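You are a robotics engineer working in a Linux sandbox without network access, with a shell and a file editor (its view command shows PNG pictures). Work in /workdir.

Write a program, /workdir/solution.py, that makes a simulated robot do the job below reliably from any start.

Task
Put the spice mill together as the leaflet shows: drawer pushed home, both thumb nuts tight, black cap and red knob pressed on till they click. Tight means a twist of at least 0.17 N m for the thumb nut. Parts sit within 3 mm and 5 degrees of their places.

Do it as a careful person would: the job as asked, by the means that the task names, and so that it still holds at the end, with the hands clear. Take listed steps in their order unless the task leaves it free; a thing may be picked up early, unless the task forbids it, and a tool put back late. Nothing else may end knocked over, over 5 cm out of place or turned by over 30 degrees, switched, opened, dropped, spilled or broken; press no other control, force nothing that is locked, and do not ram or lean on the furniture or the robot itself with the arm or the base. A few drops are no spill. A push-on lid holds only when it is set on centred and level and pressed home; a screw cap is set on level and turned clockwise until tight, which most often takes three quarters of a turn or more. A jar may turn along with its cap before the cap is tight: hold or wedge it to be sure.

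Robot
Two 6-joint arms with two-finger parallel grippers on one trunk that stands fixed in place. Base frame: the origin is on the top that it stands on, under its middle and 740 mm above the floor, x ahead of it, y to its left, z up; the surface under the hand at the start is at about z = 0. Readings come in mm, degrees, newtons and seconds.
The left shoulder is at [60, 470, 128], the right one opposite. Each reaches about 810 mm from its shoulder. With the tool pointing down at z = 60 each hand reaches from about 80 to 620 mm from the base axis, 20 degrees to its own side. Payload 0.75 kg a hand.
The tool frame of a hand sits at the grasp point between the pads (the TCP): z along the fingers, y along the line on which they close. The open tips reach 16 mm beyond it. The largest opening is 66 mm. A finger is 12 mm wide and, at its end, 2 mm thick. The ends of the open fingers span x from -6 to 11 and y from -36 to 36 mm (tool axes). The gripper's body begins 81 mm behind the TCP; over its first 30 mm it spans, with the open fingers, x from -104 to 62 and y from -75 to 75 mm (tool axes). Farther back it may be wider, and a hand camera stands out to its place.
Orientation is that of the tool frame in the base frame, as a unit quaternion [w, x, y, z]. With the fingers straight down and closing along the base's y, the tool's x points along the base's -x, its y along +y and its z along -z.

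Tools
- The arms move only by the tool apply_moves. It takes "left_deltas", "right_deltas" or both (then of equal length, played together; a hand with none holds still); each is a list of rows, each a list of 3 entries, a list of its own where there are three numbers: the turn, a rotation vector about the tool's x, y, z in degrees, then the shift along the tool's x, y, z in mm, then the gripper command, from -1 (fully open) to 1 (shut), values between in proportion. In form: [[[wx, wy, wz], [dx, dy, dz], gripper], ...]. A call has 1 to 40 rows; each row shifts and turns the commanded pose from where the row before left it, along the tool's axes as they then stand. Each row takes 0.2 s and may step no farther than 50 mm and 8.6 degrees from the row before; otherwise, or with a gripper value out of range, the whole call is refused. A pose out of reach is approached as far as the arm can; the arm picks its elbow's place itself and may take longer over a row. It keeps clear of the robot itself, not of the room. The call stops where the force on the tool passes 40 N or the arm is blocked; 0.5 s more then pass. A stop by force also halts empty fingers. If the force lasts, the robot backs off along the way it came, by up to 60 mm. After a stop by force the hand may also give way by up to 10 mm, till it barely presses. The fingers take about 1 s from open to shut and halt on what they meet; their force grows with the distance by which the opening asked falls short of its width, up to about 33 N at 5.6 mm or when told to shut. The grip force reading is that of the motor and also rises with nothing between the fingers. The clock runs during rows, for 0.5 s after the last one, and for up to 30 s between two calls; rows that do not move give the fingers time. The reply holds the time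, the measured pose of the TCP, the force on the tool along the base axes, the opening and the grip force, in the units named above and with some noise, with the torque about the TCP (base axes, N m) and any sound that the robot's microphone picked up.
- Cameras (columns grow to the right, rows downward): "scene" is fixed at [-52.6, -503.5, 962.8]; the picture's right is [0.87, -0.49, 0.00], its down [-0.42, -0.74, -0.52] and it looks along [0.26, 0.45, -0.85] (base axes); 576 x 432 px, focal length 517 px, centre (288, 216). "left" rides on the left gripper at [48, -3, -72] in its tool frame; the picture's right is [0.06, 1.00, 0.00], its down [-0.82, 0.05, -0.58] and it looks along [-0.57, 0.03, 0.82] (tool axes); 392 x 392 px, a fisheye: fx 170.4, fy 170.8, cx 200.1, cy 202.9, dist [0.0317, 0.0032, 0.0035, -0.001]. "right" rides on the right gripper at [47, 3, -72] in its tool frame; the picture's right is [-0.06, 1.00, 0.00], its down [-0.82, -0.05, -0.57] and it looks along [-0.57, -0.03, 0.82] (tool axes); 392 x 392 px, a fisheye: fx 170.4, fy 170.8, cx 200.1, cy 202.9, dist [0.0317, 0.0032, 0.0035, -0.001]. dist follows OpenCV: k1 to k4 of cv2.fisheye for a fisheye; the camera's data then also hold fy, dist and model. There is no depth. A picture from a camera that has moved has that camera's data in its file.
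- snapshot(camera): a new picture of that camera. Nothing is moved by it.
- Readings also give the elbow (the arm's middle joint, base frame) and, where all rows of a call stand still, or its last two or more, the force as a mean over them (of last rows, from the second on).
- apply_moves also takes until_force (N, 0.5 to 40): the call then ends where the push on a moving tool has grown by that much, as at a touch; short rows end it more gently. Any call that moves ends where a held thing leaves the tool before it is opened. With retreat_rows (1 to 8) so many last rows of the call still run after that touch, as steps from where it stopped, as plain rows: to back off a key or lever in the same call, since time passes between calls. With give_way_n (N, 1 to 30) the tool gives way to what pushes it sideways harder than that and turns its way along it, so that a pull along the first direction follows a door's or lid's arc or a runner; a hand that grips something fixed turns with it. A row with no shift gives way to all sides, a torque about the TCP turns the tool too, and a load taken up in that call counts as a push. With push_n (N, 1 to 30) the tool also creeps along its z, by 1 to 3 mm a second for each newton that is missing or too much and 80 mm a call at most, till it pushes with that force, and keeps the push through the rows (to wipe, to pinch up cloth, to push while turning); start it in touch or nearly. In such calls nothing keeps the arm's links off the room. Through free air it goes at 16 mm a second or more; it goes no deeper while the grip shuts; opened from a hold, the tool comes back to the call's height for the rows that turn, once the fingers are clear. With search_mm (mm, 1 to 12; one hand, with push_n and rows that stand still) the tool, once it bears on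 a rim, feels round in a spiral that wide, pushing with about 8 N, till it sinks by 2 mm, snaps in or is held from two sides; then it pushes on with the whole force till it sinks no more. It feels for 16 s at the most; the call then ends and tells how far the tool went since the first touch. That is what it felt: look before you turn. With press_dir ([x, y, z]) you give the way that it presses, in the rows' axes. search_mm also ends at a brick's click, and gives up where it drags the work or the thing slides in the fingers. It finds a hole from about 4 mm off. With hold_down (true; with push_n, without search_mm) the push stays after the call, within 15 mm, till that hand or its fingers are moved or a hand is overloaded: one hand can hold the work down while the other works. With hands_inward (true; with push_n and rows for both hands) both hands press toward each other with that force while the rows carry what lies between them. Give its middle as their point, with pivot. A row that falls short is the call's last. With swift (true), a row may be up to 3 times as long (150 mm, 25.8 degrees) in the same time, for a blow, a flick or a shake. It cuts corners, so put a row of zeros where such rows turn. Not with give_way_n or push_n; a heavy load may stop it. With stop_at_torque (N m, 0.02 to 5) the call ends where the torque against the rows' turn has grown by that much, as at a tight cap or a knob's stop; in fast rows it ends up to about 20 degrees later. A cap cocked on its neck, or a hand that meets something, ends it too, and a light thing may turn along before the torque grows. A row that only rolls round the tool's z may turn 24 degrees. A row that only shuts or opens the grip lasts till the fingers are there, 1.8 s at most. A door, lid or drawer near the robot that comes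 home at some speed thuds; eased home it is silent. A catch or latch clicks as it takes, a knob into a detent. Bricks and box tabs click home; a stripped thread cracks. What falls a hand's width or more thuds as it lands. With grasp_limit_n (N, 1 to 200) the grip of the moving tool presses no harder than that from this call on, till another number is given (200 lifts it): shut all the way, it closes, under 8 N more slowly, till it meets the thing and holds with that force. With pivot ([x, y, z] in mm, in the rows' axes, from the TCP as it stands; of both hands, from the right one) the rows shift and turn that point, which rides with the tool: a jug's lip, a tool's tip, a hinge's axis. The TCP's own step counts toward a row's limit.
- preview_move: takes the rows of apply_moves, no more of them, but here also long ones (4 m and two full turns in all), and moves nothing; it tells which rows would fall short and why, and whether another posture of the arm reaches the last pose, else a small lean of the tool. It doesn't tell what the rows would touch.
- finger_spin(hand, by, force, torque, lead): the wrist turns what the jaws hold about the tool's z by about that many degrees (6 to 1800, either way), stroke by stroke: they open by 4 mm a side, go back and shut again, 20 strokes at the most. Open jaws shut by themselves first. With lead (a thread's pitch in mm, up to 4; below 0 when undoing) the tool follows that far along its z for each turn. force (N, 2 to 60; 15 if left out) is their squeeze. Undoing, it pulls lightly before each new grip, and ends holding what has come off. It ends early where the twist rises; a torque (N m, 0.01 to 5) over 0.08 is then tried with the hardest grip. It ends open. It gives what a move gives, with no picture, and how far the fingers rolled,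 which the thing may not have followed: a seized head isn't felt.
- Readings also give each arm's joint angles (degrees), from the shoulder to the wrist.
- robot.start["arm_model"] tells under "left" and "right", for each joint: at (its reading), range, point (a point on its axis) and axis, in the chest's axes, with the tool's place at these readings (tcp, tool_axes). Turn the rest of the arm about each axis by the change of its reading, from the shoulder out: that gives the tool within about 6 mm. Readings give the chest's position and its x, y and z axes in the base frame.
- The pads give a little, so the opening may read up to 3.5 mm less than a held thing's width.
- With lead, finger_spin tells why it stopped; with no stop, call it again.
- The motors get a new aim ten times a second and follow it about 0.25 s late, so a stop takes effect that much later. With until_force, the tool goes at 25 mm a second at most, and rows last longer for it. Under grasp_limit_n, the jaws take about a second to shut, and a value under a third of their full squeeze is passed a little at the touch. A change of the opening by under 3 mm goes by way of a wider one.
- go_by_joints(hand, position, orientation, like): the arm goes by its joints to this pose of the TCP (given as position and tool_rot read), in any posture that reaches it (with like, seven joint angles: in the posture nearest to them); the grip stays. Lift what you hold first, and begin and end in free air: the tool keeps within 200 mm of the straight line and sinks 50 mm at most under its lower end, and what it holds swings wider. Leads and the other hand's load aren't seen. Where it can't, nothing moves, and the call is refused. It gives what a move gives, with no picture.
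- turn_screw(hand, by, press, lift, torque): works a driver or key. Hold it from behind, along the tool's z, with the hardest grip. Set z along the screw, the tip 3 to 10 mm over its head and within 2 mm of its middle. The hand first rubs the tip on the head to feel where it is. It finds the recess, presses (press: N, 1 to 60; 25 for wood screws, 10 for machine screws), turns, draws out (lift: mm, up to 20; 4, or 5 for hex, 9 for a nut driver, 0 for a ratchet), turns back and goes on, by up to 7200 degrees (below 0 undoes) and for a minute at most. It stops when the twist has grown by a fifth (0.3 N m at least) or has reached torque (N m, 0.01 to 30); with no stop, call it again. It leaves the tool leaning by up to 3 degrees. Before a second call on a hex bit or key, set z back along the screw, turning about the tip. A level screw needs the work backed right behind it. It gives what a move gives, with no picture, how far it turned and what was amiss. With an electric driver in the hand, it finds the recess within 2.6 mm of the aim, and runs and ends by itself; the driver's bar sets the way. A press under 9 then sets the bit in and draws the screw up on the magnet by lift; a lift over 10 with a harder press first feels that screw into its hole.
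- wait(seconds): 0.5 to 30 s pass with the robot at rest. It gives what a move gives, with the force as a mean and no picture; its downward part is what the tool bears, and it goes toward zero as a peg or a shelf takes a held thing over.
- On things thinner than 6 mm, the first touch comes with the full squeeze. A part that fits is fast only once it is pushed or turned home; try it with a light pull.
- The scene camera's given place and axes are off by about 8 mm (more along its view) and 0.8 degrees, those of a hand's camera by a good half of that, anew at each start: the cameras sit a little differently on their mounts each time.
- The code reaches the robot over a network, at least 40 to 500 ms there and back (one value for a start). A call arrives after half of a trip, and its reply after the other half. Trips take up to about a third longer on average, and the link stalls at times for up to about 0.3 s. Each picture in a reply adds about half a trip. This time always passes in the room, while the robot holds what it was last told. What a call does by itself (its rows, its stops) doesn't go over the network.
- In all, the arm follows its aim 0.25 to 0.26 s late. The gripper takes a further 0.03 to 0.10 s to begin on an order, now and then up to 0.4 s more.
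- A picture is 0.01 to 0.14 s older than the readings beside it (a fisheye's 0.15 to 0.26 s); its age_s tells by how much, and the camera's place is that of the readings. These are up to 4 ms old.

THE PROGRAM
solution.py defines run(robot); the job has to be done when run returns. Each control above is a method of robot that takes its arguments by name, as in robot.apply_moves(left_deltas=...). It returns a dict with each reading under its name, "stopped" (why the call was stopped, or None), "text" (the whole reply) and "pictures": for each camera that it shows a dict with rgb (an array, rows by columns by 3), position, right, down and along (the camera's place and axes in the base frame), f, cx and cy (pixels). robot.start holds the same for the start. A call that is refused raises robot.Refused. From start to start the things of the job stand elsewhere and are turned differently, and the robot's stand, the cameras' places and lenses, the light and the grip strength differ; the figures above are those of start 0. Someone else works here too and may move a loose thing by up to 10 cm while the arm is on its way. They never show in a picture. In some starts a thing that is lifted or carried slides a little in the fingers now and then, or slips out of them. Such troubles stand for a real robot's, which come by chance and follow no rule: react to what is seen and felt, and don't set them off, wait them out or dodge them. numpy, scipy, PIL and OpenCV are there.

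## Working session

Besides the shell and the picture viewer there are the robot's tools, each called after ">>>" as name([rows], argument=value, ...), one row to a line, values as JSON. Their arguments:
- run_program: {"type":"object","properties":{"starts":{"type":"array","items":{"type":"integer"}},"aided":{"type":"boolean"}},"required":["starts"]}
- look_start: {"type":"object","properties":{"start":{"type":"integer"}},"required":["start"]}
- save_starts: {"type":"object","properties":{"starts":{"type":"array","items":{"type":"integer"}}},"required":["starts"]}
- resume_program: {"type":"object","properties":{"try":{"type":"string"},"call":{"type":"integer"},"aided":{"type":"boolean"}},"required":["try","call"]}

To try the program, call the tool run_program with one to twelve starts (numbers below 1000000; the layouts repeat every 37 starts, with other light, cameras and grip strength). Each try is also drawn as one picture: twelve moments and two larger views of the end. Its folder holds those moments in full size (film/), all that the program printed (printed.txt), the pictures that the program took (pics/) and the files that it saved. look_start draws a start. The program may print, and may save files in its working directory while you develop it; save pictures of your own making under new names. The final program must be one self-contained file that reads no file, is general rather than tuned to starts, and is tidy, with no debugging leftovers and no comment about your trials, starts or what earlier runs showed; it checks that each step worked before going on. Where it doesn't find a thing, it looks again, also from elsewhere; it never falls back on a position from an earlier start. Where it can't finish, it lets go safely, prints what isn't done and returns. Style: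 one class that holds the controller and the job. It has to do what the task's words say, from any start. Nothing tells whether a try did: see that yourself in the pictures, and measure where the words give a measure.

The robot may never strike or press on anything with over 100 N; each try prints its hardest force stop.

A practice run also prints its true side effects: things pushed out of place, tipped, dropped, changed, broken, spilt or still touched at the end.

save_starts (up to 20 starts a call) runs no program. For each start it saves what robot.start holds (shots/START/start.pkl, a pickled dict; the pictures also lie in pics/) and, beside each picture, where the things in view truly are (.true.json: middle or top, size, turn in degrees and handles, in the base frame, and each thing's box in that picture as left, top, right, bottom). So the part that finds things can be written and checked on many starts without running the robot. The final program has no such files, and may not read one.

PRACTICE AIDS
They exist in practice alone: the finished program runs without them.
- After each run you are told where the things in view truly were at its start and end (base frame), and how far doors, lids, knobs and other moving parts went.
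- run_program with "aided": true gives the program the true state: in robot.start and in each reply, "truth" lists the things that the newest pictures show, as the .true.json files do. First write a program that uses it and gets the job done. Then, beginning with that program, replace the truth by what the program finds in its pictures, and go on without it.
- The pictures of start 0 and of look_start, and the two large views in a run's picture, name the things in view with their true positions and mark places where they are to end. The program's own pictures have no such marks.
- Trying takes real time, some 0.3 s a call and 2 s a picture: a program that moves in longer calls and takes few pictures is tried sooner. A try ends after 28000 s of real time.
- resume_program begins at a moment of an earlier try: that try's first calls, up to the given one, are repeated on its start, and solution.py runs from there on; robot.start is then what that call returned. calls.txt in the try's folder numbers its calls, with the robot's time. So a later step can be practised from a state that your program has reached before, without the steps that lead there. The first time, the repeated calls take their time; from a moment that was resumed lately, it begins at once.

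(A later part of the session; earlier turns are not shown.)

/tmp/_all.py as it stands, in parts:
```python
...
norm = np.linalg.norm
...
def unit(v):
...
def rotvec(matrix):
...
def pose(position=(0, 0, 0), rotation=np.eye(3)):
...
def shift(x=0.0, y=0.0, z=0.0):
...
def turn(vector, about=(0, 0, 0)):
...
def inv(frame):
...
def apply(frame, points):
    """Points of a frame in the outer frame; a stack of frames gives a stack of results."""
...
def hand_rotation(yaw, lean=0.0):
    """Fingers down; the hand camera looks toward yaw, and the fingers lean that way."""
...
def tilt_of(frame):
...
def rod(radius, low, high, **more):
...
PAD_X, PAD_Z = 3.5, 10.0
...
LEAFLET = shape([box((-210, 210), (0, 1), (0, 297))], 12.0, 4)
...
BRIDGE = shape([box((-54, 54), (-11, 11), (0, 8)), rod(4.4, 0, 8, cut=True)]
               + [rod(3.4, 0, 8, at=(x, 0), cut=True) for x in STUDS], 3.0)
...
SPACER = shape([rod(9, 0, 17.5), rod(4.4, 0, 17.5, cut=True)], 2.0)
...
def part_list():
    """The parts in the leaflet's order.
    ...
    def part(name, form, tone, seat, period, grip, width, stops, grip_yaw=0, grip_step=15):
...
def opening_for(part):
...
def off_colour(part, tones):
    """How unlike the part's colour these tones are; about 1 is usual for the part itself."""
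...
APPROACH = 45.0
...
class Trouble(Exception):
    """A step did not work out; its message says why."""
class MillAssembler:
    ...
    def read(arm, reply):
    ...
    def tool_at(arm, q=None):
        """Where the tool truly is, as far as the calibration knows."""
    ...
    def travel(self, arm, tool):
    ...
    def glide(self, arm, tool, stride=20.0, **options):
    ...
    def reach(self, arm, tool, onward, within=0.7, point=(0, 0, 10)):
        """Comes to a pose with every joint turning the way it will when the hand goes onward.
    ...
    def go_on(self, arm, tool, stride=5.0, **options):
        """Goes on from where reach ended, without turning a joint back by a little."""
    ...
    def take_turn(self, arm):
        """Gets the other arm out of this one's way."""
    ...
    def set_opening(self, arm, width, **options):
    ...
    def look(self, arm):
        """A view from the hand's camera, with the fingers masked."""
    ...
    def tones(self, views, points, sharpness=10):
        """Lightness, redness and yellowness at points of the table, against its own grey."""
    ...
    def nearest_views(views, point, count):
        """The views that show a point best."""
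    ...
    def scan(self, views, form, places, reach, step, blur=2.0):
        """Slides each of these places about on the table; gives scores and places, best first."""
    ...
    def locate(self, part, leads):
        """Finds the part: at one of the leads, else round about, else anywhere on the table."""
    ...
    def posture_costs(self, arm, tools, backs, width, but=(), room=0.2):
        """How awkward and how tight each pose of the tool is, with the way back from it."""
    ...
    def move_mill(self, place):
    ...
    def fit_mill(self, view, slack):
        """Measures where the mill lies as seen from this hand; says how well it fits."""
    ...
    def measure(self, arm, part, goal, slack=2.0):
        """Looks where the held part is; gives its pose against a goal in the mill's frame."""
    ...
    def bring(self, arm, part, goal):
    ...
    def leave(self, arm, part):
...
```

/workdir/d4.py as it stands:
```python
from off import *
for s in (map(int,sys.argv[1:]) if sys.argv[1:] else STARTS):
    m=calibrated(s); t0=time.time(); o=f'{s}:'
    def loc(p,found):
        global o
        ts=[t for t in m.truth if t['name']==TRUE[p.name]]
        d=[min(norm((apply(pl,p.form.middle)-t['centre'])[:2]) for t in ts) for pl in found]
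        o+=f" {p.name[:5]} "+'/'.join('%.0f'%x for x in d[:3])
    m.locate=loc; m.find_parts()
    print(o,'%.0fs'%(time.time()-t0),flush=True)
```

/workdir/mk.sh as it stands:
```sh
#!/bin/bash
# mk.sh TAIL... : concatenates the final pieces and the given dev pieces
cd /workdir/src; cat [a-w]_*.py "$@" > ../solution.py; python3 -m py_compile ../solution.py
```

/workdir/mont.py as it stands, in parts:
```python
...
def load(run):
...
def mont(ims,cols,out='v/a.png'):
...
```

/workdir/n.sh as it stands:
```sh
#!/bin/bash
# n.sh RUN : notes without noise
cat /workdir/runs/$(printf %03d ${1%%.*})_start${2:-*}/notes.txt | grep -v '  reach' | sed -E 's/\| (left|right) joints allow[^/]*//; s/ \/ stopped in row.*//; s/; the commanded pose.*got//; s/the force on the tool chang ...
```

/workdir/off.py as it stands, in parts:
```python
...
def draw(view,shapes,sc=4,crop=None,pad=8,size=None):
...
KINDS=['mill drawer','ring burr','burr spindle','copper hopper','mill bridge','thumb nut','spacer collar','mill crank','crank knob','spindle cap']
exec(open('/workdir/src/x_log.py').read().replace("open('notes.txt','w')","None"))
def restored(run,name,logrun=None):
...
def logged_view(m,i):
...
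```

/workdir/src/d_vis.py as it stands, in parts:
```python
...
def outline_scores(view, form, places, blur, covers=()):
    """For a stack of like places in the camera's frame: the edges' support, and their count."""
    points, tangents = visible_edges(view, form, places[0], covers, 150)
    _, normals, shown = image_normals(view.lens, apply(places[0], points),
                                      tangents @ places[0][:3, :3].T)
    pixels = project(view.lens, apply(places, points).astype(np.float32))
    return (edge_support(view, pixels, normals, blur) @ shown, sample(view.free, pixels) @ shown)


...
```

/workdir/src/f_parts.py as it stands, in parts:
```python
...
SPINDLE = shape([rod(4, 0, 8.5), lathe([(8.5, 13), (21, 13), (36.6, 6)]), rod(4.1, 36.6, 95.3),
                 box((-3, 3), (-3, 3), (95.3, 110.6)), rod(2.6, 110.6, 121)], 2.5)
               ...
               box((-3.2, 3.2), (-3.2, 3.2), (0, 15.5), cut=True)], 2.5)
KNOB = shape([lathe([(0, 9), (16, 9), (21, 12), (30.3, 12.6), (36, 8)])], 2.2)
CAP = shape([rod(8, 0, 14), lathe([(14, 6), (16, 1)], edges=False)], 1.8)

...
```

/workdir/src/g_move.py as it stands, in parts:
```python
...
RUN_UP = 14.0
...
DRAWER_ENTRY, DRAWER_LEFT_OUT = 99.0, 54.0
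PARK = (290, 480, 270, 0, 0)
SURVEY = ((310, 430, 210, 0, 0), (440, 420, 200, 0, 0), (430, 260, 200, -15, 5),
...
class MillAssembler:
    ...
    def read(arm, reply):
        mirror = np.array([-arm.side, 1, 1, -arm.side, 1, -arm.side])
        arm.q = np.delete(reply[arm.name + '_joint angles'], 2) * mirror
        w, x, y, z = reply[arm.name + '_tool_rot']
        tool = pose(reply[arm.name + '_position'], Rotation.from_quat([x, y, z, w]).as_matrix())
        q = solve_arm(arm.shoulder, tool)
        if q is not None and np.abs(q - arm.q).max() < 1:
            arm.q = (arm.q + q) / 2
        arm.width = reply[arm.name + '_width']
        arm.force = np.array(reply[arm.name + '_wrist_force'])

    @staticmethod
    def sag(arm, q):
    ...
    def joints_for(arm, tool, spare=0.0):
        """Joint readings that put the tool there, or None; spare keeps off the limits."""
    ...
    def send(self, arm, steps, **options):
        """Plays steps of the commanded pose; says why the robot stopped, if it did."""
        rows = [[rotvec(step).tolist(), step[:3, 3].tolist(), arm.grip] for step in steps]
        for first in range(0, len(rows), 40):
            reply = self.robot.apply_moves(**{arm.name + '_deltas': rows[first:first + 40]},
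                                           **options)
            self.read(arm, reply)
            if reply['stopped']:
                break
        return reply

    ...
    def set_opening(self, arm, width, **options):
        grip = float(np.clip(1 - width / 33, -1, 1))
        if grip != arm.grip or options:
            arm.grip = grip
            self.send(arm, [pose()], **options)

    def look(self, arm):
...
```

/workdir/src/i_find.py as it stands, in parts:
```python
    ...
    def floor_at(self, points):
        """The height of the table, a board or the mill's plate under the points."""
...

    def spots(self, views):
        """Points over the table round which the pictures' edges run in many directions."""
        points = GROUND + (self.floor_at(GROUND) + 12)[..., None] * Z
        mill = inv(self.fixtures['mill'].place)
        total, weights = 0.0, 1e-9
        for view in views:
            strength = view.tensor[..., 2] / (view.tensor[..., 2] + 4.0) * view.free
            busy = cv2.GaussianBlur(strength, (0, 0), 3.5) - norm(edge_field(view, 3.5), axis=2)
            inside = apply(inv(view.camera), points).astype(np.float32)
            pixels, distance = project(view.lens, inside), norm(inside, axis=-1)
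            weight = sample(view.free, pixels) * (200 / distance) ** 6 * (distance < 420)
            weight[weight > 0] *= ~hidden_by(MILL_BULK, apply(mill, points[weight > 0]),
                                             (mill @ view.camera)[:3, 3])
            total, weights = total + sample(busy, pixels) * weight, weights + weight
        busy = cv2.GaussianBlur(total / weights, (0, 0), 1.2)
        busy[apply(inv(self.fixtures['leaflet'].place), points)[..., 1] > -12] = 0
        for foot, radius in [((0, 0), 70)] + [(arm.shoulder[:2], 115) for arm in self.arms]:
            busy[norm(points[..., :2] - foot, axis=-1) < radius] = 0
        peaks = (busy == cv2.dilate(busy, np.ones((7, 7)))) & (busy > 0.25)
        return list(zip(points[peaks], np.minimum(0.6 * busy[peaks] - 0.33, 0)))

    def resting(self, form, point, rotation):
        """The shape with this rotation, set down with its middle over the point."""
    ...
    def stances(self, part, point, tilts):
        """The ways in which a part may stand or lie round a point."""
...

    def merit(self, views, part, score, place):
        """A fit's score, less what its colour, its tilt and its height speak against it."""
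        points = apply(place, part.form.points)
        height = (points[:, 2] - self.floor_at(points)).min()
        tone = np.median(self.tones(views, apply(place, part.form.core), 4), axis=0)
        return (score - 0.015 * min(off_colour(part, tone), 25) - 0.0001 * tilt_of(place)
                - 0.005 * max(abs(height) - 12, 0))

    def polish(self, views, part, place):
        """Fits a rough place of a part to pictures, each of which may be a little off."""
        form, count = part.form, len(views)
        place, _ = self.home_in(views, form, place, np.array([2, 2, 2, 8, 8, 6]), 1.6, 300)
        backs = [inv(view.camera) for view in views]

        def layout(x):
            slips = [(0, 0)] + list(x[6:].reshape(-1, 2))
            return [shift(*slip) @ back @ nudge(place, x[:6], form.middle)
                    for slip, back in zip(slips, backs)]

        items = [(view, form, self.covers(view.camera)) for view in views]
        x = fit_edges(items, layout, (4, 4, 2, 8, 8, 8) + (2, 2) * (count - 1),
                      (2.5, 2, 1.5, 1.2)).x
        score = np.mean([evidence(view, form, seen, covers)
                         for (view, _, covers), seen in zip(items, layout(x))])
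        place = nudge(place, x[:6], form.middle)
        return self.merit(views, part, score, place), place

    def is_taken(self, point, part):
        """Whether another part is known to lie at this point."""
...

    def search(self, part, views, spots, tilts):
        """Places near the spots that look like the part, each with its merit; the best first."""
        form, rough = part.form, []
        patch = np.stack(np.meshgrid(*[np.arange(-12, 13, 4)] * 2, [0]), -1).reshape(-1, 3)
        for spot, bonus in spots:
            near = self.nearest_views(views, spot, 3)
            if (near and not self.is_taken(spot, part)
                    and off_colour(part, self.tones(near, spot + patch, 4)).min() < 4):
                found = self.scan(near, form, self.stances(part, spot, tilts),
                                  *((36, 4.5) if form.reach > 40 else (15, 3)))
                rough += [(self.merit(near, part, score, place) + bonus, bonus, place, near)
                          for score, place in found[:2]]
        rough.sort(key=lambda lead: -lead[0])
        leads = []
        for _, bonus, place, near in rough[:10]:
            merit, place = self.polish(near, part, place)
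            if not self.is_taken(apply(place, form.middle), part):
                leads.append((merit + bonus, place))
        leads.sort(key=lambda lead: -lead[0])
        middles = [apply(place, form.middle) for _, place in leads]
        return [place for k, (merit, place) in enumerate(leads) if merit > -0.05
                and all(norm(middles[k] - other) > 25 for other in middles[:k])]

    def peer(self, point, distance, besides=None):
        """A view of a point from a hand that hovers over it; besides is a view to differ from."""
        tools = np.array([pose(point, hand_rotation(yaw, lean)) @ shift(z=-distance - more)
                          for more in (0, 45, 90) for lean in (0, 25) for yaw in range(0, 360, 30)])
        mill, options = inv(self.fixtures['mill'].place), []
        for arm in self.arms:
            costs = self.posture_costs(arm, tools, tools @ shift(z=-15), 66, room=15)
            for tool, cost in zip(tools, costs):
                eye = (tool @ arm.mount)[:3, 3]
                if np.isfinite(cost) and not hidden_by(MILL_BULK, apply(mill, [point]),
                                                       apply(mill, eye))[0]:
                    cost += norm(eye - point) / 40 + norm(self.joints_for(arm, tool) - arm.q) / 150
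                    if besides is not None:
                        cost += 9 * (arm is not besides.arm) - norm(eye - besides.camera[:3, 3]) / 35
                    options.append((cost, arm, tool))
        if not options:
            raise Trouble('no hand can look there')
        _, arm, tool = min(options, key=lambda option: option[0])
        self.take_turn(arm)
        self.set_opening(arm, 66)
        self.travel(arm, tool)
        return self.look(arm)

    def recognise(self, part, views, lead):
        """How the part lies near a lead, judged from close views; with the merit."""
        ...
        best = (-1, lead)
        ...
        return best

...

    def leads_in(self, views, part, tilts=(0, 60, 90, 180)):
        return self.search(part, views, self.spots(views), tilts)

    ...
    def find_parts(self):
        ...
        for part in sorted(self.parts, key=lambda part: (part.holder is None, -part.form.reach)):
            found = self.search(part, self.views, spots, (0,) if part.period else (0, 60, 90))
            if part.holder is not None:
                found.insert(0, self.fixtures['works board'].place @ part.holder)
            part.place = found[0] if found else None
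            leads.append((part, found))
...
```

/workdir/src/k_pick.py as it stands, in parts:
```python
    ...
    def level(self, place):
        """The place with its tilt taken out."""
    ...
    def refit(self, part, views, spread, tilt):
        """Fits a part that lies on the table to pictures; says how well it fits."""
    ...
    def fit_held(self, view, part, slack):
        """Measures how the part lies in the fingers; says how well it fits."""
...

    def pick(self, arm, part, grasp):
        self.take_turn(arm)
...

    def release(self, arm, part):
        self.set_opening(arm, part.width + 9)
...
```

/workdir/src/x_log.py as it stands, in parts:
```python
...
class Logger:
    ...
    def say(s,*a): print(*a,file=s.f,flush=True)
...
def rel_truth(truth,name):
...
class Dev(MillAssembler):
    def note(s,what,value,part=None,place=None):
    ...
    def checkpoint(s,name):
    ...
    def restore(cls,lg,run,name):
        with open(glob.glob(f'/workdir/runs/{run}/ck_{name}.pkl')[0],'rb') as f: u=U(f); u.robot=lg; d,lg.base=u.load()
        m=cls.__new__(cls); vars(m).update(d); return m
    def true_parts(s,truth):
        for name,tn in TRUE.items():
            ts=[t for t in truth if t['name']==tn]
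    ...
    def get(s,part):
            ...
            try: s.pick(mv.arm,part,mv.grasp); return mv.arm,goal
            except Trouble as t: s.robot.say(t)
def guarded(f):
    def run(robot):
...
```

```bash
cd /workdir && python3 - <<'EOF'
p='src/i_find.py'; s=open(p).read()
s=s.replace("""        return list(zip(points[peaks], np.minimum(0.6 * busy[peaks] - 0.33, 0)))
""","""        bonus = np.minimum(0.6 * busy[peaks] - 0.33, 0)
        return sorted(zip(points[peaks], bonus), key=lambda spot: -spot[1])
""")
a=s.index("    def merit("); b=s.index("    def polish(")
s=s[:a]+'''    def merit(self, views, part, score, place):
        """A fit's score, less what its colour and its whereabouts speak against it."""
        points = apply(place, part.form.points)
        height = (points[:, 2] - self.floor_at(points)).min()
        tone = np.median(self.tones(views, apply(place, part.form.core), 4), axis=0)
        in_leaflet = apply(inv(self.fixtures['leaflet'].place), points)[:, 1].max() > -3
        return (score - 0.015 * min(off_colour(part, tone), 25) - 0.3 * in_leaflet
                - 0.008 * max(abs(height) - (3 if part.holder is None else 12), 0))

'''+s[b:]
a=s.index("    def search("); b=s.index("        rough.sort(")
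s=s[:a]+'''    def search(self, part, views, spots, tilts):
        """Places near the spots that look like the part, the best first."""
        form, rough = part.form, []
        patch = np.stack(np.meshgrid(*[np.arange(-12, 13, 4)] * 2, [0]), -1).reshape(-1, 3)
        for spot, bonus in spots:
            near = self.nearest_views(views, spot, 3)
            if (near and len(rough) < 24 and not self.is_taken(spot, part)
                    and off_colour(part, self.tones(near, spot + patch, 4)).min() < 4):
                found = self.scan(near[:2], form, self.stances(part, spot, tilts),
                                  *((40, 4) if form.reach > 40 else (15, 3)))
                rough += [(self.merit(near, part, score, place) + bonus, bonus, place, near)
                          for score, place in found[:2]]
'''+s[b:]
s=s.replace("for more in (0, 45, 90) for lean in (0, 25) for yaw in range(0, 360, 30)])","for more in (0, 35, 80) for lean in (0, 25) for yaw in range(0, 360, 30)])")
a=s.index("    def recognise("); b=s.index("    def leads_in(")
s=s[:a]+'''    def recognise(self, part, views, lead, reach):
        """How the part lies near a lead, judged from close views; with the merit."""
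        form, point = part.form, apply(lead, part.form.middle)
        best = self.polish(views, part, lead)
        for tilt in range(0, 181, 30):
            if tilt == 0 or best[0] < 0.2 or not part.period:
                found = self.scan(views, form, self.stances(part, point, [tilt]), reach, 3)
                best = max([best] + [self.polish(views, part, place) for _, place in found[:2]],
                           key=lambda entry: entry[0])
        merit, place = best
        if form in (SPACER, BRIDGE) and tilt_of(place) > 90:
            place = place @ turn(180 * X, form.middle)
        return merit, place

    def confirm(self, part, lead):
        """Looks at a lead from two sides; if the part is there, notes how it lies."""
        part.place, form = lead, part.form
        above = apply(lead, form.points)[:, 2].max() - apply(lead, form.middle)[2]
        views = [self.peer(apply(lead, form.middle), above + 58)]
        merit, place = self.recognise(part, views, lead, 18)
        self.note('first', merit, part, place)
        if merit > 0.08:
            views.append(self.peer(apply(place, form.middle), above + 30, views[0]))
            merit, place = self.recognise(part, views, place, 6)
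            self.note('second', merit, part, place)
        found = merit > 0.16 and not self.is_taken(apply(place, form.middle), part)
        part.place = place if found else None
        return found

'''+s[b:]
s=s.replace("if form in (SPACER, BRIDGE) and","if (form is SPACER or form is BRIDGE) and")
s=s.replace("""            found = self.search(part, self.views, spots, (0,) if part.period else (0, 60, 90))
            if part.holder is not None:
                found.insert(0, self.fixtures['works board'].place @ part.holder)
""","""            if part.holder is None:
                found = self.search(part, self.views, spots, (0,) if part.period else (0, 80))
            else:
                found = [self.fixtures['works board'].place @ part.holder]
""")
s=s.replace("tilts=(0, 60, 90, 180)","tilts=(0, 90, 180)")
open(p,'w').write(s)
p='src/d_vis.py'; s=open(p).read()
s=s.replace("places[0], covers, 150)","places[0], covers, 120)")
open(p,'w').write(s)
EOF
cat > d8.py <<'EOF'
# recognise on logged pairs of run 20: true part, and other parts' models at the same place
from off import *
import re
for s in map(int,sys.argv[1:]):
    m=restored(f'020_start{s}','0',f'20.{s}'); o=f'{s}:'; t0=time.time()
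    for line in open(f'runs/020_start{s}/notes.txt'):
        g=re.match(r'\d+ p(\d+) \d+s (.*) second .*@\[(.*?)\].* T(\d+)',line)
        if not g: continue
        i=int(g[1]); p=[p for p in m.parts if p.name==g[2]][0]; c=np.array(g[3].split(),float); vs=[logged_view(m,i-1),logged_view(m,i)]
        lead=m.resting(p.form,c+(3,-3,0),np.eye(3)) if p.holder is None else m.fixtures['works board'].place@p.holder
        a,pl=m.recognise(p,vs[:1],lead,18); b,pl=m.recognise(p,vs,pl,6)
        far=m.resting(p.form,c+unit(vs[0].camera[:3,0]*(1,1,0))*(p.form.reach*2+30),np.eye(3)); f,pf=m.recognise(p,vs[:1],far,18)
        o+=f' {p.name[:5]} {a:.2f}/{b:.2f}({f:.2f})'+(f' t{tilt_of(pl):.0f}/{g[4]}' if abs(tilt_of(pl)-int(g[4]))>6 else '')
    print(o,'%.0fs'%(time.time()-t0),flush=True)
EOF
(python3 d4.py 2 5 9 10 13 15 > /tmp/o1 &  python3 d4.py 19 23 25 26 27 32 > /tmp/o2; wait); cat /tmp/o1 /tmp/o2 | sed -E 's#/[0-9/]+##g'; (python3 d8.py 2 5 10 14 > /tmp/o1 &  python3 d8.py 13 19 23 25 > /tmp/o2; wait); cat /tmp/o1 /tmp/o2
```

```text
2: ring  4 bridg 4 hoppe 6 drawe 3 spind 4 crank 13 black 8 red k 8 thumb 11 space 9 thumb 16 10s
5: hoppe 9 bridg 7 spind 8 drawe 24 crank 9 space 10 black 9 thumb 15 thumb 10 red k 10 ring   10s
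9: ring  2 hoppe 3 bridg 3 spind 5 drawe 5 crank 10 black 15 thumb 16 red k 10 space 11 thumb 6 11s
10: bridg 3 ring  5 spind 2 hoppe 3 drawe 18 black 2 thumb 7 thumb 2 red k 1 space 2 crank 3 10s
13: drawe 5 bridg 3 hoppe 5 thumb 466 spind 2 ring  6 space 5 red k 10 crank 143 black 98 thumb 6 10s
15: bridg 4 hoppe 6 spind 5 ring  4 red k 7 thumb 1 black 6 crank 8 space 6 thumb 5 drawe  11s
19: hoppe 3 bridg 1 spind 1 ring  1 drawe 2 thumb 1 red k 3 black 2 crank 3 space 2 thumb 3 11s
23: hoppe 5 bridg 4 drawe 5 spind 4 black 633 crank 4 thumb 6 thumb 4 red k 5 ring  627 space 132 10s
25: bridg 4 hoppe 5 spind 4 drawe 3 black 579 crank 6 ring  512 thumb 4 thumb 138 red k 2 space 200 10s
26: bridg 1 hoppe 1 drawe 2 spind 1 ring  1 black 2 red k 4 space 3 crank 3 thumb 3 thumb 4 10s
27: hoppe 6 bridg 2 ring  3 spind 2 drawe 3 black 1 crank 1 space 2 red k 2 thumb 2 thumb 1 10s
32: hoppe 7 bridg 6 spind 5 thumb 226 drawe 3 ring  150 black 2 crank 1 red k 2 space 4 thumb 3 10s
2: ring  0.66/0.55(0.02) drawe 0.72/0.71(-0.05) spind 0.22/0.23(-0.00) crank 0.25/0.36(-0.05) red k 0.36/0.42(-0.34) thumb 0.45/0.50(-0.13) thumb 0.57/0.60(-0.16) space 0.59/0.52(0.15) 7s
5: hoppe 0.27/0.25(-0.38) spind 0.20/0.19(0.06) crank 0.31/0.32(0.01) space 0.63/0.57(0.04) thumb 0.26/0.23(-0.07) thumb 0.57/0.54(-0.09) 7s
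10: bridg 0.61/0.68(0.02) ring  0.37/0.54(-0.14) spind 0.20/0.24(-0.42) drawe 0.54/0.59(-0.09) thumb 0.28/0.32(-0.10) thumb 0.43/0.50(-0.02) space 0.64/0.59(0.03) crank 0.27/0.29(-0.06) 7s
14: drawe 0.49/0.74(0.11) spind 0.21/0.21(0.03) crank 0.28/0.42(0.12) red k 0.27/0.38(-0.40) thumb 0.49/0.41(0.12) thumb 0.56/0.60(-0.06) space 0.70/0.67(-0.04) 7s
13: drawe 0.21/0.25(-0.06) hoppe 0.33/0.43(-0.15) spind 0.17/0.17(-0.06) ring  0.73/0.66(-0.14) space 0.62/0.46(-0.02) t19/0 thumb 0.59/0.54(-0.06) crank 0.19/0.14(-0.06) t169/11 red k 0.22/0.31(-0.21) black 0.42/0.37(-0.10) t172/0 thumb 0.53/0.57(-0.08) 13s
19: hoppe 0.49/0.43(-0.39) spind 0.18/0.17(-0.33) drawe 0.48/0.67(0.13) thumb 0.42/0.51(-0.11) black 0.40/0.34(-0.10) t177/0 crank 0.20/0.24(0.07) space 0.64/0.63(0.31) thumb 0.42/0.42(-0.13) 9s
23: drawe 0.58/0.43(0.17) ring  0.50/0.51(0.10) spind 0.19/0.20(-0.45) crank 0.18/0.31(-0.00) t8/0 thumb 0.51/0.54(-0.09) thumb 0.44/0.56(-0.12) space 0.51/0.49(-0.10) black 0.39/0.42(-0.34) 9s
25: ring  0.54/0.37(-0.37) hoppe 0.42/0.46(-0.25) spind 0.16/0.20(0.07) drawe 0.40/0.73(0.05) crank 0.20/0.36(-0.05) thumb 0.49/0.49(0.00) thumb 0.16/0.38(-0.06) space 0.65/0.67(0.02) black 0.43/0.38(-0.08) 9s
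```

```bash
cd /workdir && python3 - <<'EOF'
p='src/i_find.py'; s=open(p).read()
s=s.replace("if (near and len(rough) < 24 and not","if (near and not").replace(".max() > -3\n",".max() > -9\n").replace("found = merit > 0.16 and","found = merit > (0.1 if form is SPINDLE else 0.17) and").replace("if merit > 0.08:","if merit > 0.06:")
open(p,'w').write(s)
p='src/f_parts.py'; s=open(p).read()
s=s.replace("(30.3, 12.6), (36, 8)])], 2.2)","(30.3, 12.6), (36, 8)]), rod(3.7, 0, 0.4)], 2.2)").replace("edges=False)], 1.8)","edges=False), rod(2.8, 0, 0.4)], 1.8)")
open(p,'w').write(s)
EOF
(python3 d4.py 2 5 9 10 13 15 > /tmp/o1 &  python3 d4.py 19 23 25 26 27 32 > /tmp/o2; wait); cat /tmp/o1 /tmp/o2 | sed -E 's#/[0-9/]+##g'
```

```text
2: ring  4 bridg 4 hoppe 79 drawe 3 spind 4 crank 13 black 8 red k 8 thumb 11 space 9 thumb 16 13s
5: hoppe 9 ring  9 bridg 7 spind 8 drawe 7 crank 9 space 10 black 9 thumb 15 thumb 10 red k 10 17s
9: ring  2 hoppe 3 bridg 3 spind 5 drawe 5 crank 10 black 15 thumb 16 red k 10 space 11 thumb 6 14s
10: bridg 3 ring  5 spind 2 hoppe 3 drawe 2 black 2 thumb 7 thumb 2 red k 1 space 2 crank 3 15s
13: drawe 17 bridg 3 hoppe 5 thumb 466 spind 2 ring  2 black 357 space 5 red k 2 crank 143 thumb 6 13s
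15: bridg 4 hoppe 6 spind 5 ring  7 red k 7 thumb 1 black 6 crank 127 space 6 thumb 5 drawe  15s
19: hoppe 3 bridg 1 spind 1 ring  1 drawe 2 thumb 1 red k 3 black 2 crank 3 space 2 thumb 3 15s
23: hoppe 5 bridg 4 drawe 5 ring  4 spind 4 crank 4 thumb 6 thumb 4 red k 5 space 7 black 7 15s
25: bridg 4 hoppe 5 spind 4 drawe 3 black 579 crank 6 ring  512 thumb 4 thumb 138 red k 2 space 200 12s
26: bridg 1 hoppe 1 drawe 2 spind 1 ring  1 black 2 red k 4 space 3 crank 3 thumb 3 thumb 4 14s
27: hoppe 6 bridg 2 ring  3 spind 2 drawe 3 black 1 crank 1 space 2 red k 2 thumb 2 thumb 1 16s
32: hoppe 7 bridg 6 spind 5 drawe 3 ring  4 thumb 2 black 2 crank 1 red k 2 space 4 thumb 3 15s
```

```bash
cd /workdir && python3 - <<'EOF'
p='src/i_find.py'; s=open(p).read()
s=s.replace("""        in_leaflet = apply(inv(self.fixtures['leaflet'].place), points)[:, 1].max() > -9
""","").replace("- 0.3 * in_leaflet\n","- 0.3 * self.in_leaflet(points).any()\n")
s=s.replace("""        busy[apply(inv(self.fixtures['leaflet'].place), points)[..., 1] > -12] = 0
""","""        busy[self.in_leaflet(points)] = 0
""")
s=s.replace('''    def spots(''','''    def in_leaflet(self, points):
        inside = apply(inv(self.fixtures['leaflet'].place), points)
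        return (inside[..., 1] > -10) & (np.abs(inside[..., 0]) < LEAFLET.high[0] + 10)

    def spots(''')
s=s.replace("""        return (score - 0.015 * min(off_colour(part, tone), 25) - 0.3 * self.in_leaflet(points).any()
                - 0.008 * max(abs(height) - (3 if part.holder is None else 12), 0))""","""        slack = norm(views[-1].camera[:3, 3] - points[0]) / 30 + 9 * (part.holder is not None)
        return (score - 0.015 * min(off_colour(part, tone), 25)
                - 0.3 * self.in_leaflet(points).any() - 0.008 * max(abs(height) - slack, 0))""")
open(p,'w').write(s)
EOF
(python3 d4.py 2 5 9 10 13 15 > /tmp/o1 &  python3 d4.py 19 23 25 26 27 32 > /tmp/o2; wait); cat /tmp/o1 /tmp/o2 | grep -E ' [0-9]{3}| [3-9][0-9]|  [a-z0-9]+ [a-z]|  [0-9]+s'
```

```text
13: drawe 17/145 bridg 3 hoppe 5/173 spind 2 ring  2/421/476 space 5/109/500 thumb 3/5/499 red k 2 black 3/357/639 crank 70/143/8 thumb 5/496/460 15s
23: hoppe 5/478 bridg 4 drawe 5/662 ring  4 spind 4 crank 4/366 thumb 6/181/454 thumb 4/6/182 red k 5 space 7/133/999 black 7/629/372 16s
```

```bash
cd /workdir && python3 - <<'EOF'
p='src/k_pick.py'; s=open(p).read()
a=s.index("    def pick("); b=s.index("    def release(")
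s=s[:a]+'''    def check_on(self, arm, part, spread):
        """Measures a part that the hand is closing in on."""
        before = part.place
        score = self.refit(part, [self.look(arm)], spread, 1.0 if tilt_of(before) < 6 else 3.0)
        self.note('check', score, part)
        if score < (0.08 if part.form is SPINDLE else 0.12):
            part.place = before
            raise Trouble('the %s is no longer there' % part.name)

    def pick(self, arm, part, grasp):
        self.take_turn(arm)
        self.set_opening(arm, opening_for(part))
        self.travel(arm, part.place @ grasp @ shift(z=-APPROACH))
        self.check_on(arm, part, 5)
        for _ in range(3):
            tool = part.place @ grasp
            self.reach(arm, tool @ shift(z=-18), tool[:3, 2], 1.2)
            self.check_on(arm, part, 3)
            if norm(apply(inv(self.tool_at(arm)) @ part.place, part.grip)[:2] - (PAD_X, 0)) < 1.3:
                break
        self.go_on(arm, part.place @ grasp, until_force=12)
        self.check_on(arm, part, 2)
        held = inv(self.tool_at(arm)) @ part.place
        self.set_opening(arm, 0)
        self.note('shut', arm.width, part)
        if abs(arm.width - part.width) > 4:
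            raise Trouble('the fingers missed the %s' % part.name)
        held[1, 3] -= apply(held, part.grip)[1]
        part.held, part.place, arm.holding = held, None, part
        self.glide(arm, shift(z=30) @ self.tool_at(arm), 10)
        self.note('held', self.fit_held(self.look(arm), part, 2.0), part)

'''+s[b:]
open(p,'w').write(s)
p='src/x_log.py'; s=open(p).read()
s=s.replace("            except Trouble as t: s.robot.say(t)\n","            except Trouble as t: s.robot.say(t); s.set_opening(mv.arm,opening_for(part)); s.locate(part,[part.place])\n")
s=s.replace("m=cls.__new__(cls); vars(m).update(d); return m","""m=cls.__new__(cls); vars(m).update(d)
        for p,q in zip(m.parts,part_list()): vars(p).update({k:v for k,v in vars(q).items() if k not in('place','held','seated')})
        return m""")
open(p,'w').write(s)
EOF
cat > src/x6.py <<'EOF'


@guarded
def run(lg):
    m=Dev.restore(lg,'017_start0','5a'); arm=m.arms[0]
    for p in m.parts:
        if p.seated: p.sits=pose(p.seat[:3,3],m.level(p.sits)[:3,:3])
        if not p.seated: p.held=None
    part=m.parts[5]; arm,goal=m.get(part); m.goal=goal; m.bring(arm,part,goal); m.checkpoint('5b')
    mill=m.fixtures['mill']
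    m.go_on(arm, mill.place @ goal @ shift(z=-3) @ inv(part.held), until_force=7); m.measure(arm,part,goal); m.checkpoint('5c')
    for k in range(4):
        r=lg.finger_spin(hand=arm.name,by=360,force=15,torque=0.25,lead=1.0); m.read(arm,r); lg.say(r['t'],r[arm.name+'_position'],r[arm.name+'_width']); m.look(arm); m.note('spun',0,part)
EOF
./mk.sh x_log.py x6.py
```

```text
(no output)
```

>>> resume_program(try="017_start0", call=156, aided=true)

```text
start 0: the program ran to its end; ended at 478 s after 44 calls; force stops 0; side effects: none; picture: runs/021_start0/film.png
truly, at the start (base frame, mm): spice mill body middle [285.0, 80.0, 74.0], turned -90.0 degrees; mill drawer middle [398.0, 452.0, 35.0], turned -89.0 degrees; ring burr middle [203.0, 471.0, 30.0], turned 139.0 degrees; burr spindle middle [365.0, 300.0, 67.0], turned -90.0 degrees; copper hopper middle [393.0, 205.0, 23.0], turned -131.0 degrees; mill bridge middle [305.0, 413.0, 29.0], turned -90.0 degrees; spacer collar middle [334.0, -34.0, 9.0], turned -78.0 degrees; mill crank middle [187.0, -205.0, 21.0], turned 46.0 degrees; thumb nut middle [148.0, 27.0, 7.0], turned -177.0 degrees; thumb nut middle [210.0, -335.0, 7.0], turned -109.0 degrees; spindle cap middle [381.0, -36.0, 8.0], turned -38.0 degrees; crank knob middle [415.0, -173.0, 18.0], turned -148.0 degrees; spice mill leaflet middle [557.0, 169.0, 133.0], turned -91.0 degrees; mill works board middle [290.0, 370.0, 12.0], turned -90.0 degrees; mill crank board middle [266.0, -180.0, 5.0], turned -98.0 degrees
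truly, at the end (base frame, mm): spice mill body middle [285.0, 80.0, 74.0], turned -90.0 degrees; mill drawer middle [397.0, 452.0, 35.0], turned -89.0 degrees; ring burr middle [312.0, 80.0, 80.0], turned 90.0 degrees; burr spindle middle [312.0, 80.0, 117.0], turned -95.0 degrees; copper hopper middle [311.0, 80.0, 104.0], turned -34.0 degrees; mill bridge middle [313.0, 79.0, 132.0], turned -90.0 degrees; spacer collar middle [334.0, -34.0, 9.0], turned -78.0 degrees; mill crank middle [187.0, -205.0, 21.0], turned 46.0 degrees; thumb nut middle [312.0, 122.0, 145.0], turned 88.0 degrees; thumb nut middle [210.0, -335.0, 7.0], turned -109.0 degrees; spindle cap middle [381.0, -36.0, 8.0], turned -38.0 degrees; crank knob middle [415.0, -173.0, 18.0], turned -148.0 degrees; spice mill leaflet middle [557.0, 169.0, 133.0], turned -91.0 degrees; mill works board middle [290.0, 370.0, 12.0], turned -90.0 degrees; mill crank board middle [266.0, -180.0, 5.0], turned -98.0 degrees
```

```bash
cd /workdir && ./n.sh 21
```

```text
156 p-1 200s  plan 0.73 left -0.00
159 p0 207s thumb nut check 0.49 @[151.2  26.5   6.1] t0.6 err[22. -8. -1.] T2
161 p1 209s thumb nut check 0.01 @[153.4  22.7   6.2] t0.6 err[ 86. -37.  -1.] T0
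the thumb nut is no longer there
164 p2 212s thumb nut first -0.12 @[175.9  45.1  15.2] t107.0 err[109. -15.   8.] T0
170 p5 220s thumb nut first 0.56 @[69.1 58.5  6.4] t2.5 err[ 2. -1. -1.] T0
172 p6 225s thumb nut second 0.56 @[69.  58.4  6.3] t0.6 err[ 2. -2. -1.] T0
172 p6 225s  plan 3.55 left -20.00
175 p7 232s thumb nut check 0.66 @[68.5 60.6  6.5] t1.2 err[ 1.  1. -1.] T0
178 p8 236s thumb nut check 0.63 @[69.2 60.6  6.5] t1.3 err[ 2.  1. -0.] T0
   call 179 {'until_force': 12}  
180 p9 238s thumb nut check 0.55 @[69.1 60.1  7.6] t1.5 err[2. 0. 1.] T0
181 p9 239s thumb nut shut 23.90 @[69.1 60.1  7.6] t1.5 err[2. 0. 1.] T0
183 p10 241s thumb nut held 0.46 held[ 2.6  0.1 11.1] ax[23.8  0.2] 
185 p11 244s thumb nut measure 0.39 0.30 [ 0.02  1.54 31.35] [-0.51 -0.76  0.4 ] held[ 3.   0.  10.5] ax[23.8 -0.1] true[-43.   -2.5 174. ] y-73 t3
188 p12 249s thumb nut measure 0.38 0.31 [ 0.54 -0.5  -0.14] [-0.46 -0.26 -0.29] held[ 3.3 -0.  10.1] ax[24.3  0.2] true[-42.   -1.5 158. ] y-74 t4
190 p13 252s thumb nut measure 0.36 0.31 [-0.06  0.13  0.61] [ 0.25 -0.09  0.45] held[ 3.1  0.1 10.4] ax[24.4  0.2] true[-42.   -1.5 159. ] y-73 t4
CHECKPOINT 5b 190
   call 191 {'until_force': 7} STOP stopped in row 5 (left hand): FORCE
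192 p14 253s thumb nut measure 0.49 0.32 [ 0.8  -0.81  6.26] [-0.11  0.02  0.17] held[ 3.4 -0.  10. ] ax[24.4 -0.1] true[-42.   -0.5 148. ] y-73 t0
CHECKPOINT 5c 192
   call 193 finger_spin {'hand': 'left', 'by': 360, 'force': 15, 'torque': 0.25, 'lead': 1.0}  | fingers rolled: 360.0 / strokes: 3
284.3 [318.6, 130.1, 162.6] 66.0
194 p15 284s thumb nut spun 0 held[ 3.4 -0.  10. ] ax[24.4 -0.1] true[-42.   -0.5 148. ] y-53 t0
   call 195 finger_spin {'hand': 'left', 'by': 360, 'force': 15, 'torque': 0.25, 'lead': 1.0}  | fingers rolled: 360.0 / strokes: 3
325.5 [317.7, 130.0, 161.0] 66.0
196 p16 326s thumb nut spun 0 held[ 3.4 -0.  10. ] ax[24.4 -0.1] true[-42.   -0.5 147. ] y-51 t0
   call 197 finger_spin {'hand': 'left', 'by': 360, 'force': 15, 'torque': 0.25, 'lead': 1.0} STOP the twist at the wrist rose to the torque asked for | fingers rolled: 262.0 / strokes: 8 / stopped: the twist at the wrist rose to the torque asked for
408.8 [319.9, 130.6, 163.8] 55.6
198 p17 409s thumb nut spun 0 held[ 3.4 -0.  10. ] ax[24.4 -0.1] true[-42.   -0.5 146. ] y23 t0
   call 199 finger_spin {'hand': 'left', 'by': 360, 'force': 15, 'torque': 0.25, 'lead': 1.0} STOP FORCE; the commanded pose is now the measured one | stopped: the force on the tool changed by as much as was asked; the commanded pose is now the measured one / fingers rolled: 202.0 / strokes: 4
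478.1 [336.4, 134.9, 196.8] 65.5
200 p18 478s thumb nut spun 0 held[ 3.4 -0.  10. ] ax[24.4 -0.1] true[-42.   -0.5 145. ] y178 t0
```

```bash
cd /workdir
python3 - <<'EOF'
p='src/g_move.py'; s=open(p).read()
s=s.replace('''        """Plays steps of the commanded pose; says why the robot stopped, if it did."""
        rows = [[rotvec(step).tolist(), step[:3, 3].tolist(), arm.grip] for step in steps]
''','''        """Plays steps of the commanded pose; a number among them sets the fingers' opening."""
        rows = []
        for step in steps:
            if np.isscalar(step):
                arm.grip, step = float(np.clip(1 - step / 33, -1, 1)), pose()
            rows.append([rotvec(step).tolist(), step[:3, 3].tolist(), arm.grip])
''')
s=s.replace('''        grip = float(np.clip(1 - width / 33, -1, 1))
        if grip != arm.grip or options:
            arm.grip = grip
            self.send(arm, [pose()], **options)
''','''        if abs(arm.grip - 1 + width / 33) > 0.01 or options:
            self.send(arm, [width], **options)
''')
s=s.replace("""        arm.force = np.array(reply[arm.name + '_wrist_force'])
""","""        arm.force = np.array(reply[arm.name + '_wrist_force'])
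        arm.torque = np.array(reply[arm.name + '_wrist_torque'])
""")
open(p,'w').write(s)
EOF
cat > src/m_screw.py <<'EOF'

    # ------------------------------------------------------------ tightening the nuts

    def spin_stance(self, part):
        """The arm, and its pose in the mill's frame, for turning a nut with the last joint alone."""
        mill = self.fixtures['mill'].place
        point = apply(mill @ part.seat, 12 * Z)
        stances = [(yaw, lean) for lean in range(0, 17, 2) for yaw in range(0, 360, 10)]
        tools = np.array([pose(point, hand_rotation(*stance)) @ shift(-1, 0, -10.5)
                          for stance in stances])
        options = []
        for arm in self.arms:
            costs = self.posture_costs(arm, tools, tools @ shift(z=-RUN_UP), NUT_GAP, [part])
            for cost, tool, (_, lean) in zip(costs, tools, stances):
                if np.isfinite(cost):
                    roll = self.joints_for(arm, tool)[5]
                    options.append((cost + (lean / 5) ** 2 + (roll / 40) ** 2, arm, tool))
        if not options:
            raise Trouble('no hand can turn the %s' % part.name)
        _, arm, tool = min(options, key=lambda option: option[0])
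        return arm, inv(mill) @ tool

    def straddle(self, arm, stance):
        """Brings the open fingers down round a nut, checking by eye."""
        mill = self.fixtures['mill']
        for _ in range(3):
            self.reach(arm, mill.place @ stance, -Z)
            self.fit_mill(self.look(arm), 2)
            miss = (inv(self.tool_at(arm)) @ mill.place @ stance)[:3, 3]
            self.note('straddle', miss)
            if norm(miss[:2]) < 0.9 and abs(miss[2]) < 1.5:
                return

    @staticmethod
    def rolls(degrees, most):
        count = int(np.ceil(abs(degrees) / most))
        return [turn(Z * degrees / count)] * count
EOF
python3 - <<'EOF'
p='/workdir/src/g_move.py'; s=open(p).read()
s=s.replace("PARK = (","NUT_GAP = 33.0\nPARK = (")
open(p,'w').write(s)
EOF
cat > src/x6.py <<'EOF'


@guarded
def run(lg):
    m=Dev.restore(lg,'021_start0','5c'); arm=m.arms[0]; part=m.parts[5]; mill=m.fixtures['mill']
    m.leave(arm,part); part.sits=part.seat@shift(z=5); m.move_mill(mill.place)
    arm,stance=m.spin_stance(part); m.note('stance',(arm.name,180-tilt_of(stance),m.joints_for(arm,mill.place@stance)))
    m.set_opening(arm,NUT_GAP); m.travel(arm,mill.place@stance@shift(z=-30)); m.fit_mill(m.look(arm),4); m.straddle(arm,stance); m.stance=stance; m.checkpoint('5d')
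    m.send(arm,m.rolls(-75,24),grasp_limit_n=12)
    for k in range(16):
        r=m.send(arm,[0]+m.rolls(150,22),stop_at_torque=0.12); lg.say(k,r['t'],arm.q,arm.width,arm.force,arm.torque)
        if r['stopped']: break
        m.send(arm,[NUT_GAP]+m.rolls(-150,24))
        if k%4==0: m.look(arm); m.note('spun',0,part); lg.say(rel_truth(lg.truth,part.name))
    m.look(arm); lg.say(rel_truth(lg.truth,part.name)); m.checkpoint('5e')
EOF
./mk.sh x_log.py x6.py
```

```text
(no output)
```

>>> resume_program(try="021_start0", call=192, aided=true)

```text
start 0: the program ran to its end; ended at 266 s after 8 calls; force stops 1, the hardest at 44 N; side effects: none; picture: runs/022_start0/film.png
truly, at the start (base frame, mm): spice mill body middle [285.0, 80.0, 74.0], turned -90.0 degrees; mill drawer middle [398.0, 452.0, 35.0], turned -89.0 degrees; ring burr middle [203.0, 471.0, 30.0], turned 139.0 degrees; burr spindle middle [365.0, 300.0, 67.0], turned -90.0 degrees; copper hopper middle [393.0, 205.0, 23.0], turned -131.0 degrees; mill bridge middle [305.0, 413.0, 29.0], turned -90.0 degrees; spacer collar middle [334.0, -34.0, 9.0], turned -78.0 degrees; mill crank middle [187.0, -205.0, 21.0], turned 46.0 degrees; thumb nut middle [148.0, 27.0, 7.0], turned -177.0 degrees; thumb nut middle [210.0, -335.0, 7.0], turned -109.0 degrees; spindle cap middle [381.0, -36.0, 8.0], turned -38.0 degrees; crank knob middle [415.0, -173.0, 18.0], turned -148.0 degrees; spice mill leaflet middle [557.0, 169.0, 133.0], turned -91.0 degrees; mill works board middle [290.0, 370.0, 12.0], turned -90.0 degrees; mill crank board middle [266.0, -180.0, 5.0], turned -98.0 degrees
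truly, at the end (base frame, mm): spice mill body middle [285.0, 80.0, 74.0], turned -90.0 degrees; mill drawer middle [397.0, 452.0, 35.0], turned -89.0 degrees; ring burr middle [311.0, 80.0, 80.0], turned 90.0 degrees; burr spindle middle [311.0, 80.0, 117.0], turned -95.0 degrees; copper hopper middle [311.0, 80.0, 104.0], turned -34.0 degrees; mill bridge middle [311.0, 81.0, 132.0], turned -90.0 degrees; spacer collar middle [334.0, -34.0, 9.0], turned -78.0 degrees; mill crank middle [187.0, -205.0, 21.0], turned 46.0 degrees; thumb nut middle [312.0, 122.0, 148.0], turned -160.0 degrees; thumb nut middle [210.0, -335.0, 7.0], turned -109.0 degrees; spindle cap middle [381.0, -36.0, 8.0], turned -38.0 degrees; crank knob middle [415.0, -173.0, 18.0], turned -148.0 degrees; spice mill leaflet middle [557.0, 169.0, 133.0], turned -91.0 degrees; mill works board middle [290.0, 370.0, 12.0], turned -90.0 degrees; mill crank board middle [266.0, -180.0, 5.0], turned -98.0 degrees
```

```bash
cd /workdir && ./n.sh 22 | grep -v "stop_at_torque': 0.12}  $"
```

```text
195 p0 257s thumb nut left [-41.7    1.   142.31] true[-42.   -0.5 148. ] y-73 t0
195 p0 257s  stance left 0.16 [-53.19  15.52  82.72   0.02  84.54   4.1 ]
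   call 200 {} STOP stopped in row 7 (left hand): the force on the tool passed its limit at 44 N (the readings are from after the stop); the commanded pose is now the measured one / stops so far: 1, the hardest at 44 N
nt call last):
  File "solution.py", line 1623, in run
    try: f(lg)
         ~^^^^
  File "solution.py", line 1634, in run
    m.set_opening(arm,NUT_GAP); m.travel(arm,mill.place@stance@shift(z=-30)); m.fit_mill(m.look(arm),4); m.straddle(arm,stance); m.stance=stance; m.checkpoint('5d')
                                                                                                         ~~~~~~~~~~^^^^^^^^^^^^
  File "solution.py", line 1525, in straddle
    self.reach(arm, mill.place @ stance, -Z)
    ~~~~~~~~~~^^^^^^^^^^^^^^^^^^^^^^^^^^^^^^
  File "solution.py", line 849, in reach
    raise Trouble('the %s hand met something' % arm.name)
<run_path>.Trouble: the left hand met something
```

```bash
cd /workdir && python3 - <<'EOF'
from off import *
d=load(22)
for c in d['calls']:
    r=c[2]
    if c[0]=='apply_moves': print(len(c[1]['left_deltas']),r['left_position'],r['left_wrist_force'],r['left_width'],r['left_joint angles'],np.array([x[1] for x in c[1]['left_deltas']]).round(1).tolist())
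EOF
python3 sh.py 22 "[0,1]" 600 2
```

```text
1 [321.6, 131.1, 161.2] [-2.1, 1.7, -1.2] 33.8 [42.8, 25.1, 0.0, 71.7, 21.2, 100.2, 58.4] [[0.0, 0.0, 0.0]]
6 [322.3, 132.4, 196.5] [1.1, -1.6, -4.7] 33.8 [42.8, 24.1, 0.0, 66.3, 21.2, 105.6, 60.6] [[4.0, 0.2, -8.1], [4.0, 0.2, -8.1], [4.1, 0.4, -8.0], [4.0, 0.5, -8.1], [4.0, 0.6, -8.1], [0.0, 0.0, 0.0]]
1 [322.3, 132.3, 197.0] [0.8, -1.6, -3.9] 33.8 [42.8, 24.1, 0.0, 66.3, 21.2, 105.6, 60.6] [[0.0, 0.0, 0.0]]
13 [314.5, 128.4, 191.2] [0.5, -1.8, 4.3] 33.8 [53.3, 14.9, 0.0, 77.3, -0.1, 90.2, -3.7] [[39.8, 10.0, -6.9], [39.9, 9.5, -10.5], [-6.8, -3.1, 7.5], [-10.1, -2.2, 7.0], [-8.9, -0.5, 5.7], [-8.4, 0.8, 5.3], [-7.8, 1.8, 5.1], [-7.2, 2.7, 4.9], [-6.5, 3.4, 4.8], [-5.7, 4.0, 4.7], [-5.0, 4.5, 4.5], [-4.2, 4.8, 4.4], [0.0, 0.0, 0.0]]
8 [321.4, 133.9, 173.6] [-0.2, 4.0, 25.1] 33.2 [52.4, 14.2, 0.0, 81.7, -0.6, 85.2, -4.7] [[0.0, 3.6, 11.9], [3.1, 8.7, -9.3], [0.0, 0.0, 0.0], [-1.1, -3.0, 7.3], [-1.0, -2.9, 7.3], [-0.8, -3.0, 7.3], [-0.6, -3.0, 7.3], [0.0, 0.0, 0.0]]
7 [321.3, 134.3, 173.7] [-2.9, 3.4, -2.0] 33.6 [52.4, 14.6, 0.0, 81.2, -0.7, 86.1, -4.1] [[-0.1, 4.2, -9.7], [0.0, 0.0, 0.0], [0.2, -3.1, 5.9], [0.1, -2.9, 5.9], [-0.6, -2.5, 6.1], [-0.5, -2.5, 6.1], [0.0, 0.0, 0.0]]
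```

View /workdir/v/a.png

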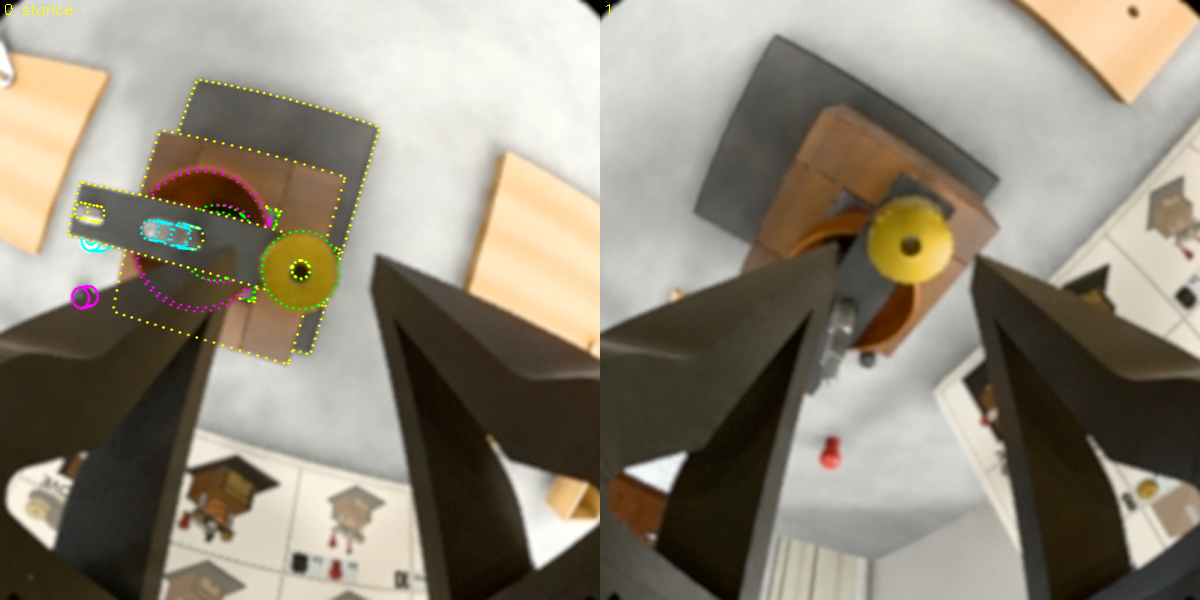

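```bash
cd /workdir && cat > d9.py <<'EOF'
from off import *
m=restored('021_start0','5c',22); arm=m.arms[0]; part=m.parts[5]; mill=m.fixtures['mill']
arm.holding=None; part.seated=True; part.sits=part.seat@shift(z=5); m.move_mill(mill.place)
v=logged_view(m,0); print(m.fit_mill(v,3),mill.place[:3,3],rotvec(mill.place)); P=mill.place; ims=[]
v=logged_view(m,1)
sh=lambda:[(t.form,inv(v.camera)@t.place) for t in [mill]+[p for p in m.parts if p.seated]]
ims.append(draw(v,sh(),crop=(100,50,300,250),size=450))
for sl in (4,2):
    m.move_mill(P); print(m.fit_mill(v,sl),apply(mill.place,(-42,0,148))-apply(P,(-42,0,148)),rotvec(mill.place@inv(P)),apply(inv(m.tool_at(arm))@mill.place,(-42,0,148)))
    ims.append(draw(v,sh(),crop=(100,50,300,250),size=450))
mont(ims,3)
EOF
python3 d9.py
```

```text
0.316498127165836 [313.93  78.95   0.29] [ -0.26   0.3  -91.01]
0.35998202614290375 [ 0.66  0.26 -0.09] [ 0.07 -0.32  0.28] [ 1.76  1.92 42.8 ]
0.36131510560560925 [ 0.65  0.27 -0.04] [ 0.07 -0.33  0.29] [ 1.78  1.92 42.74]
```

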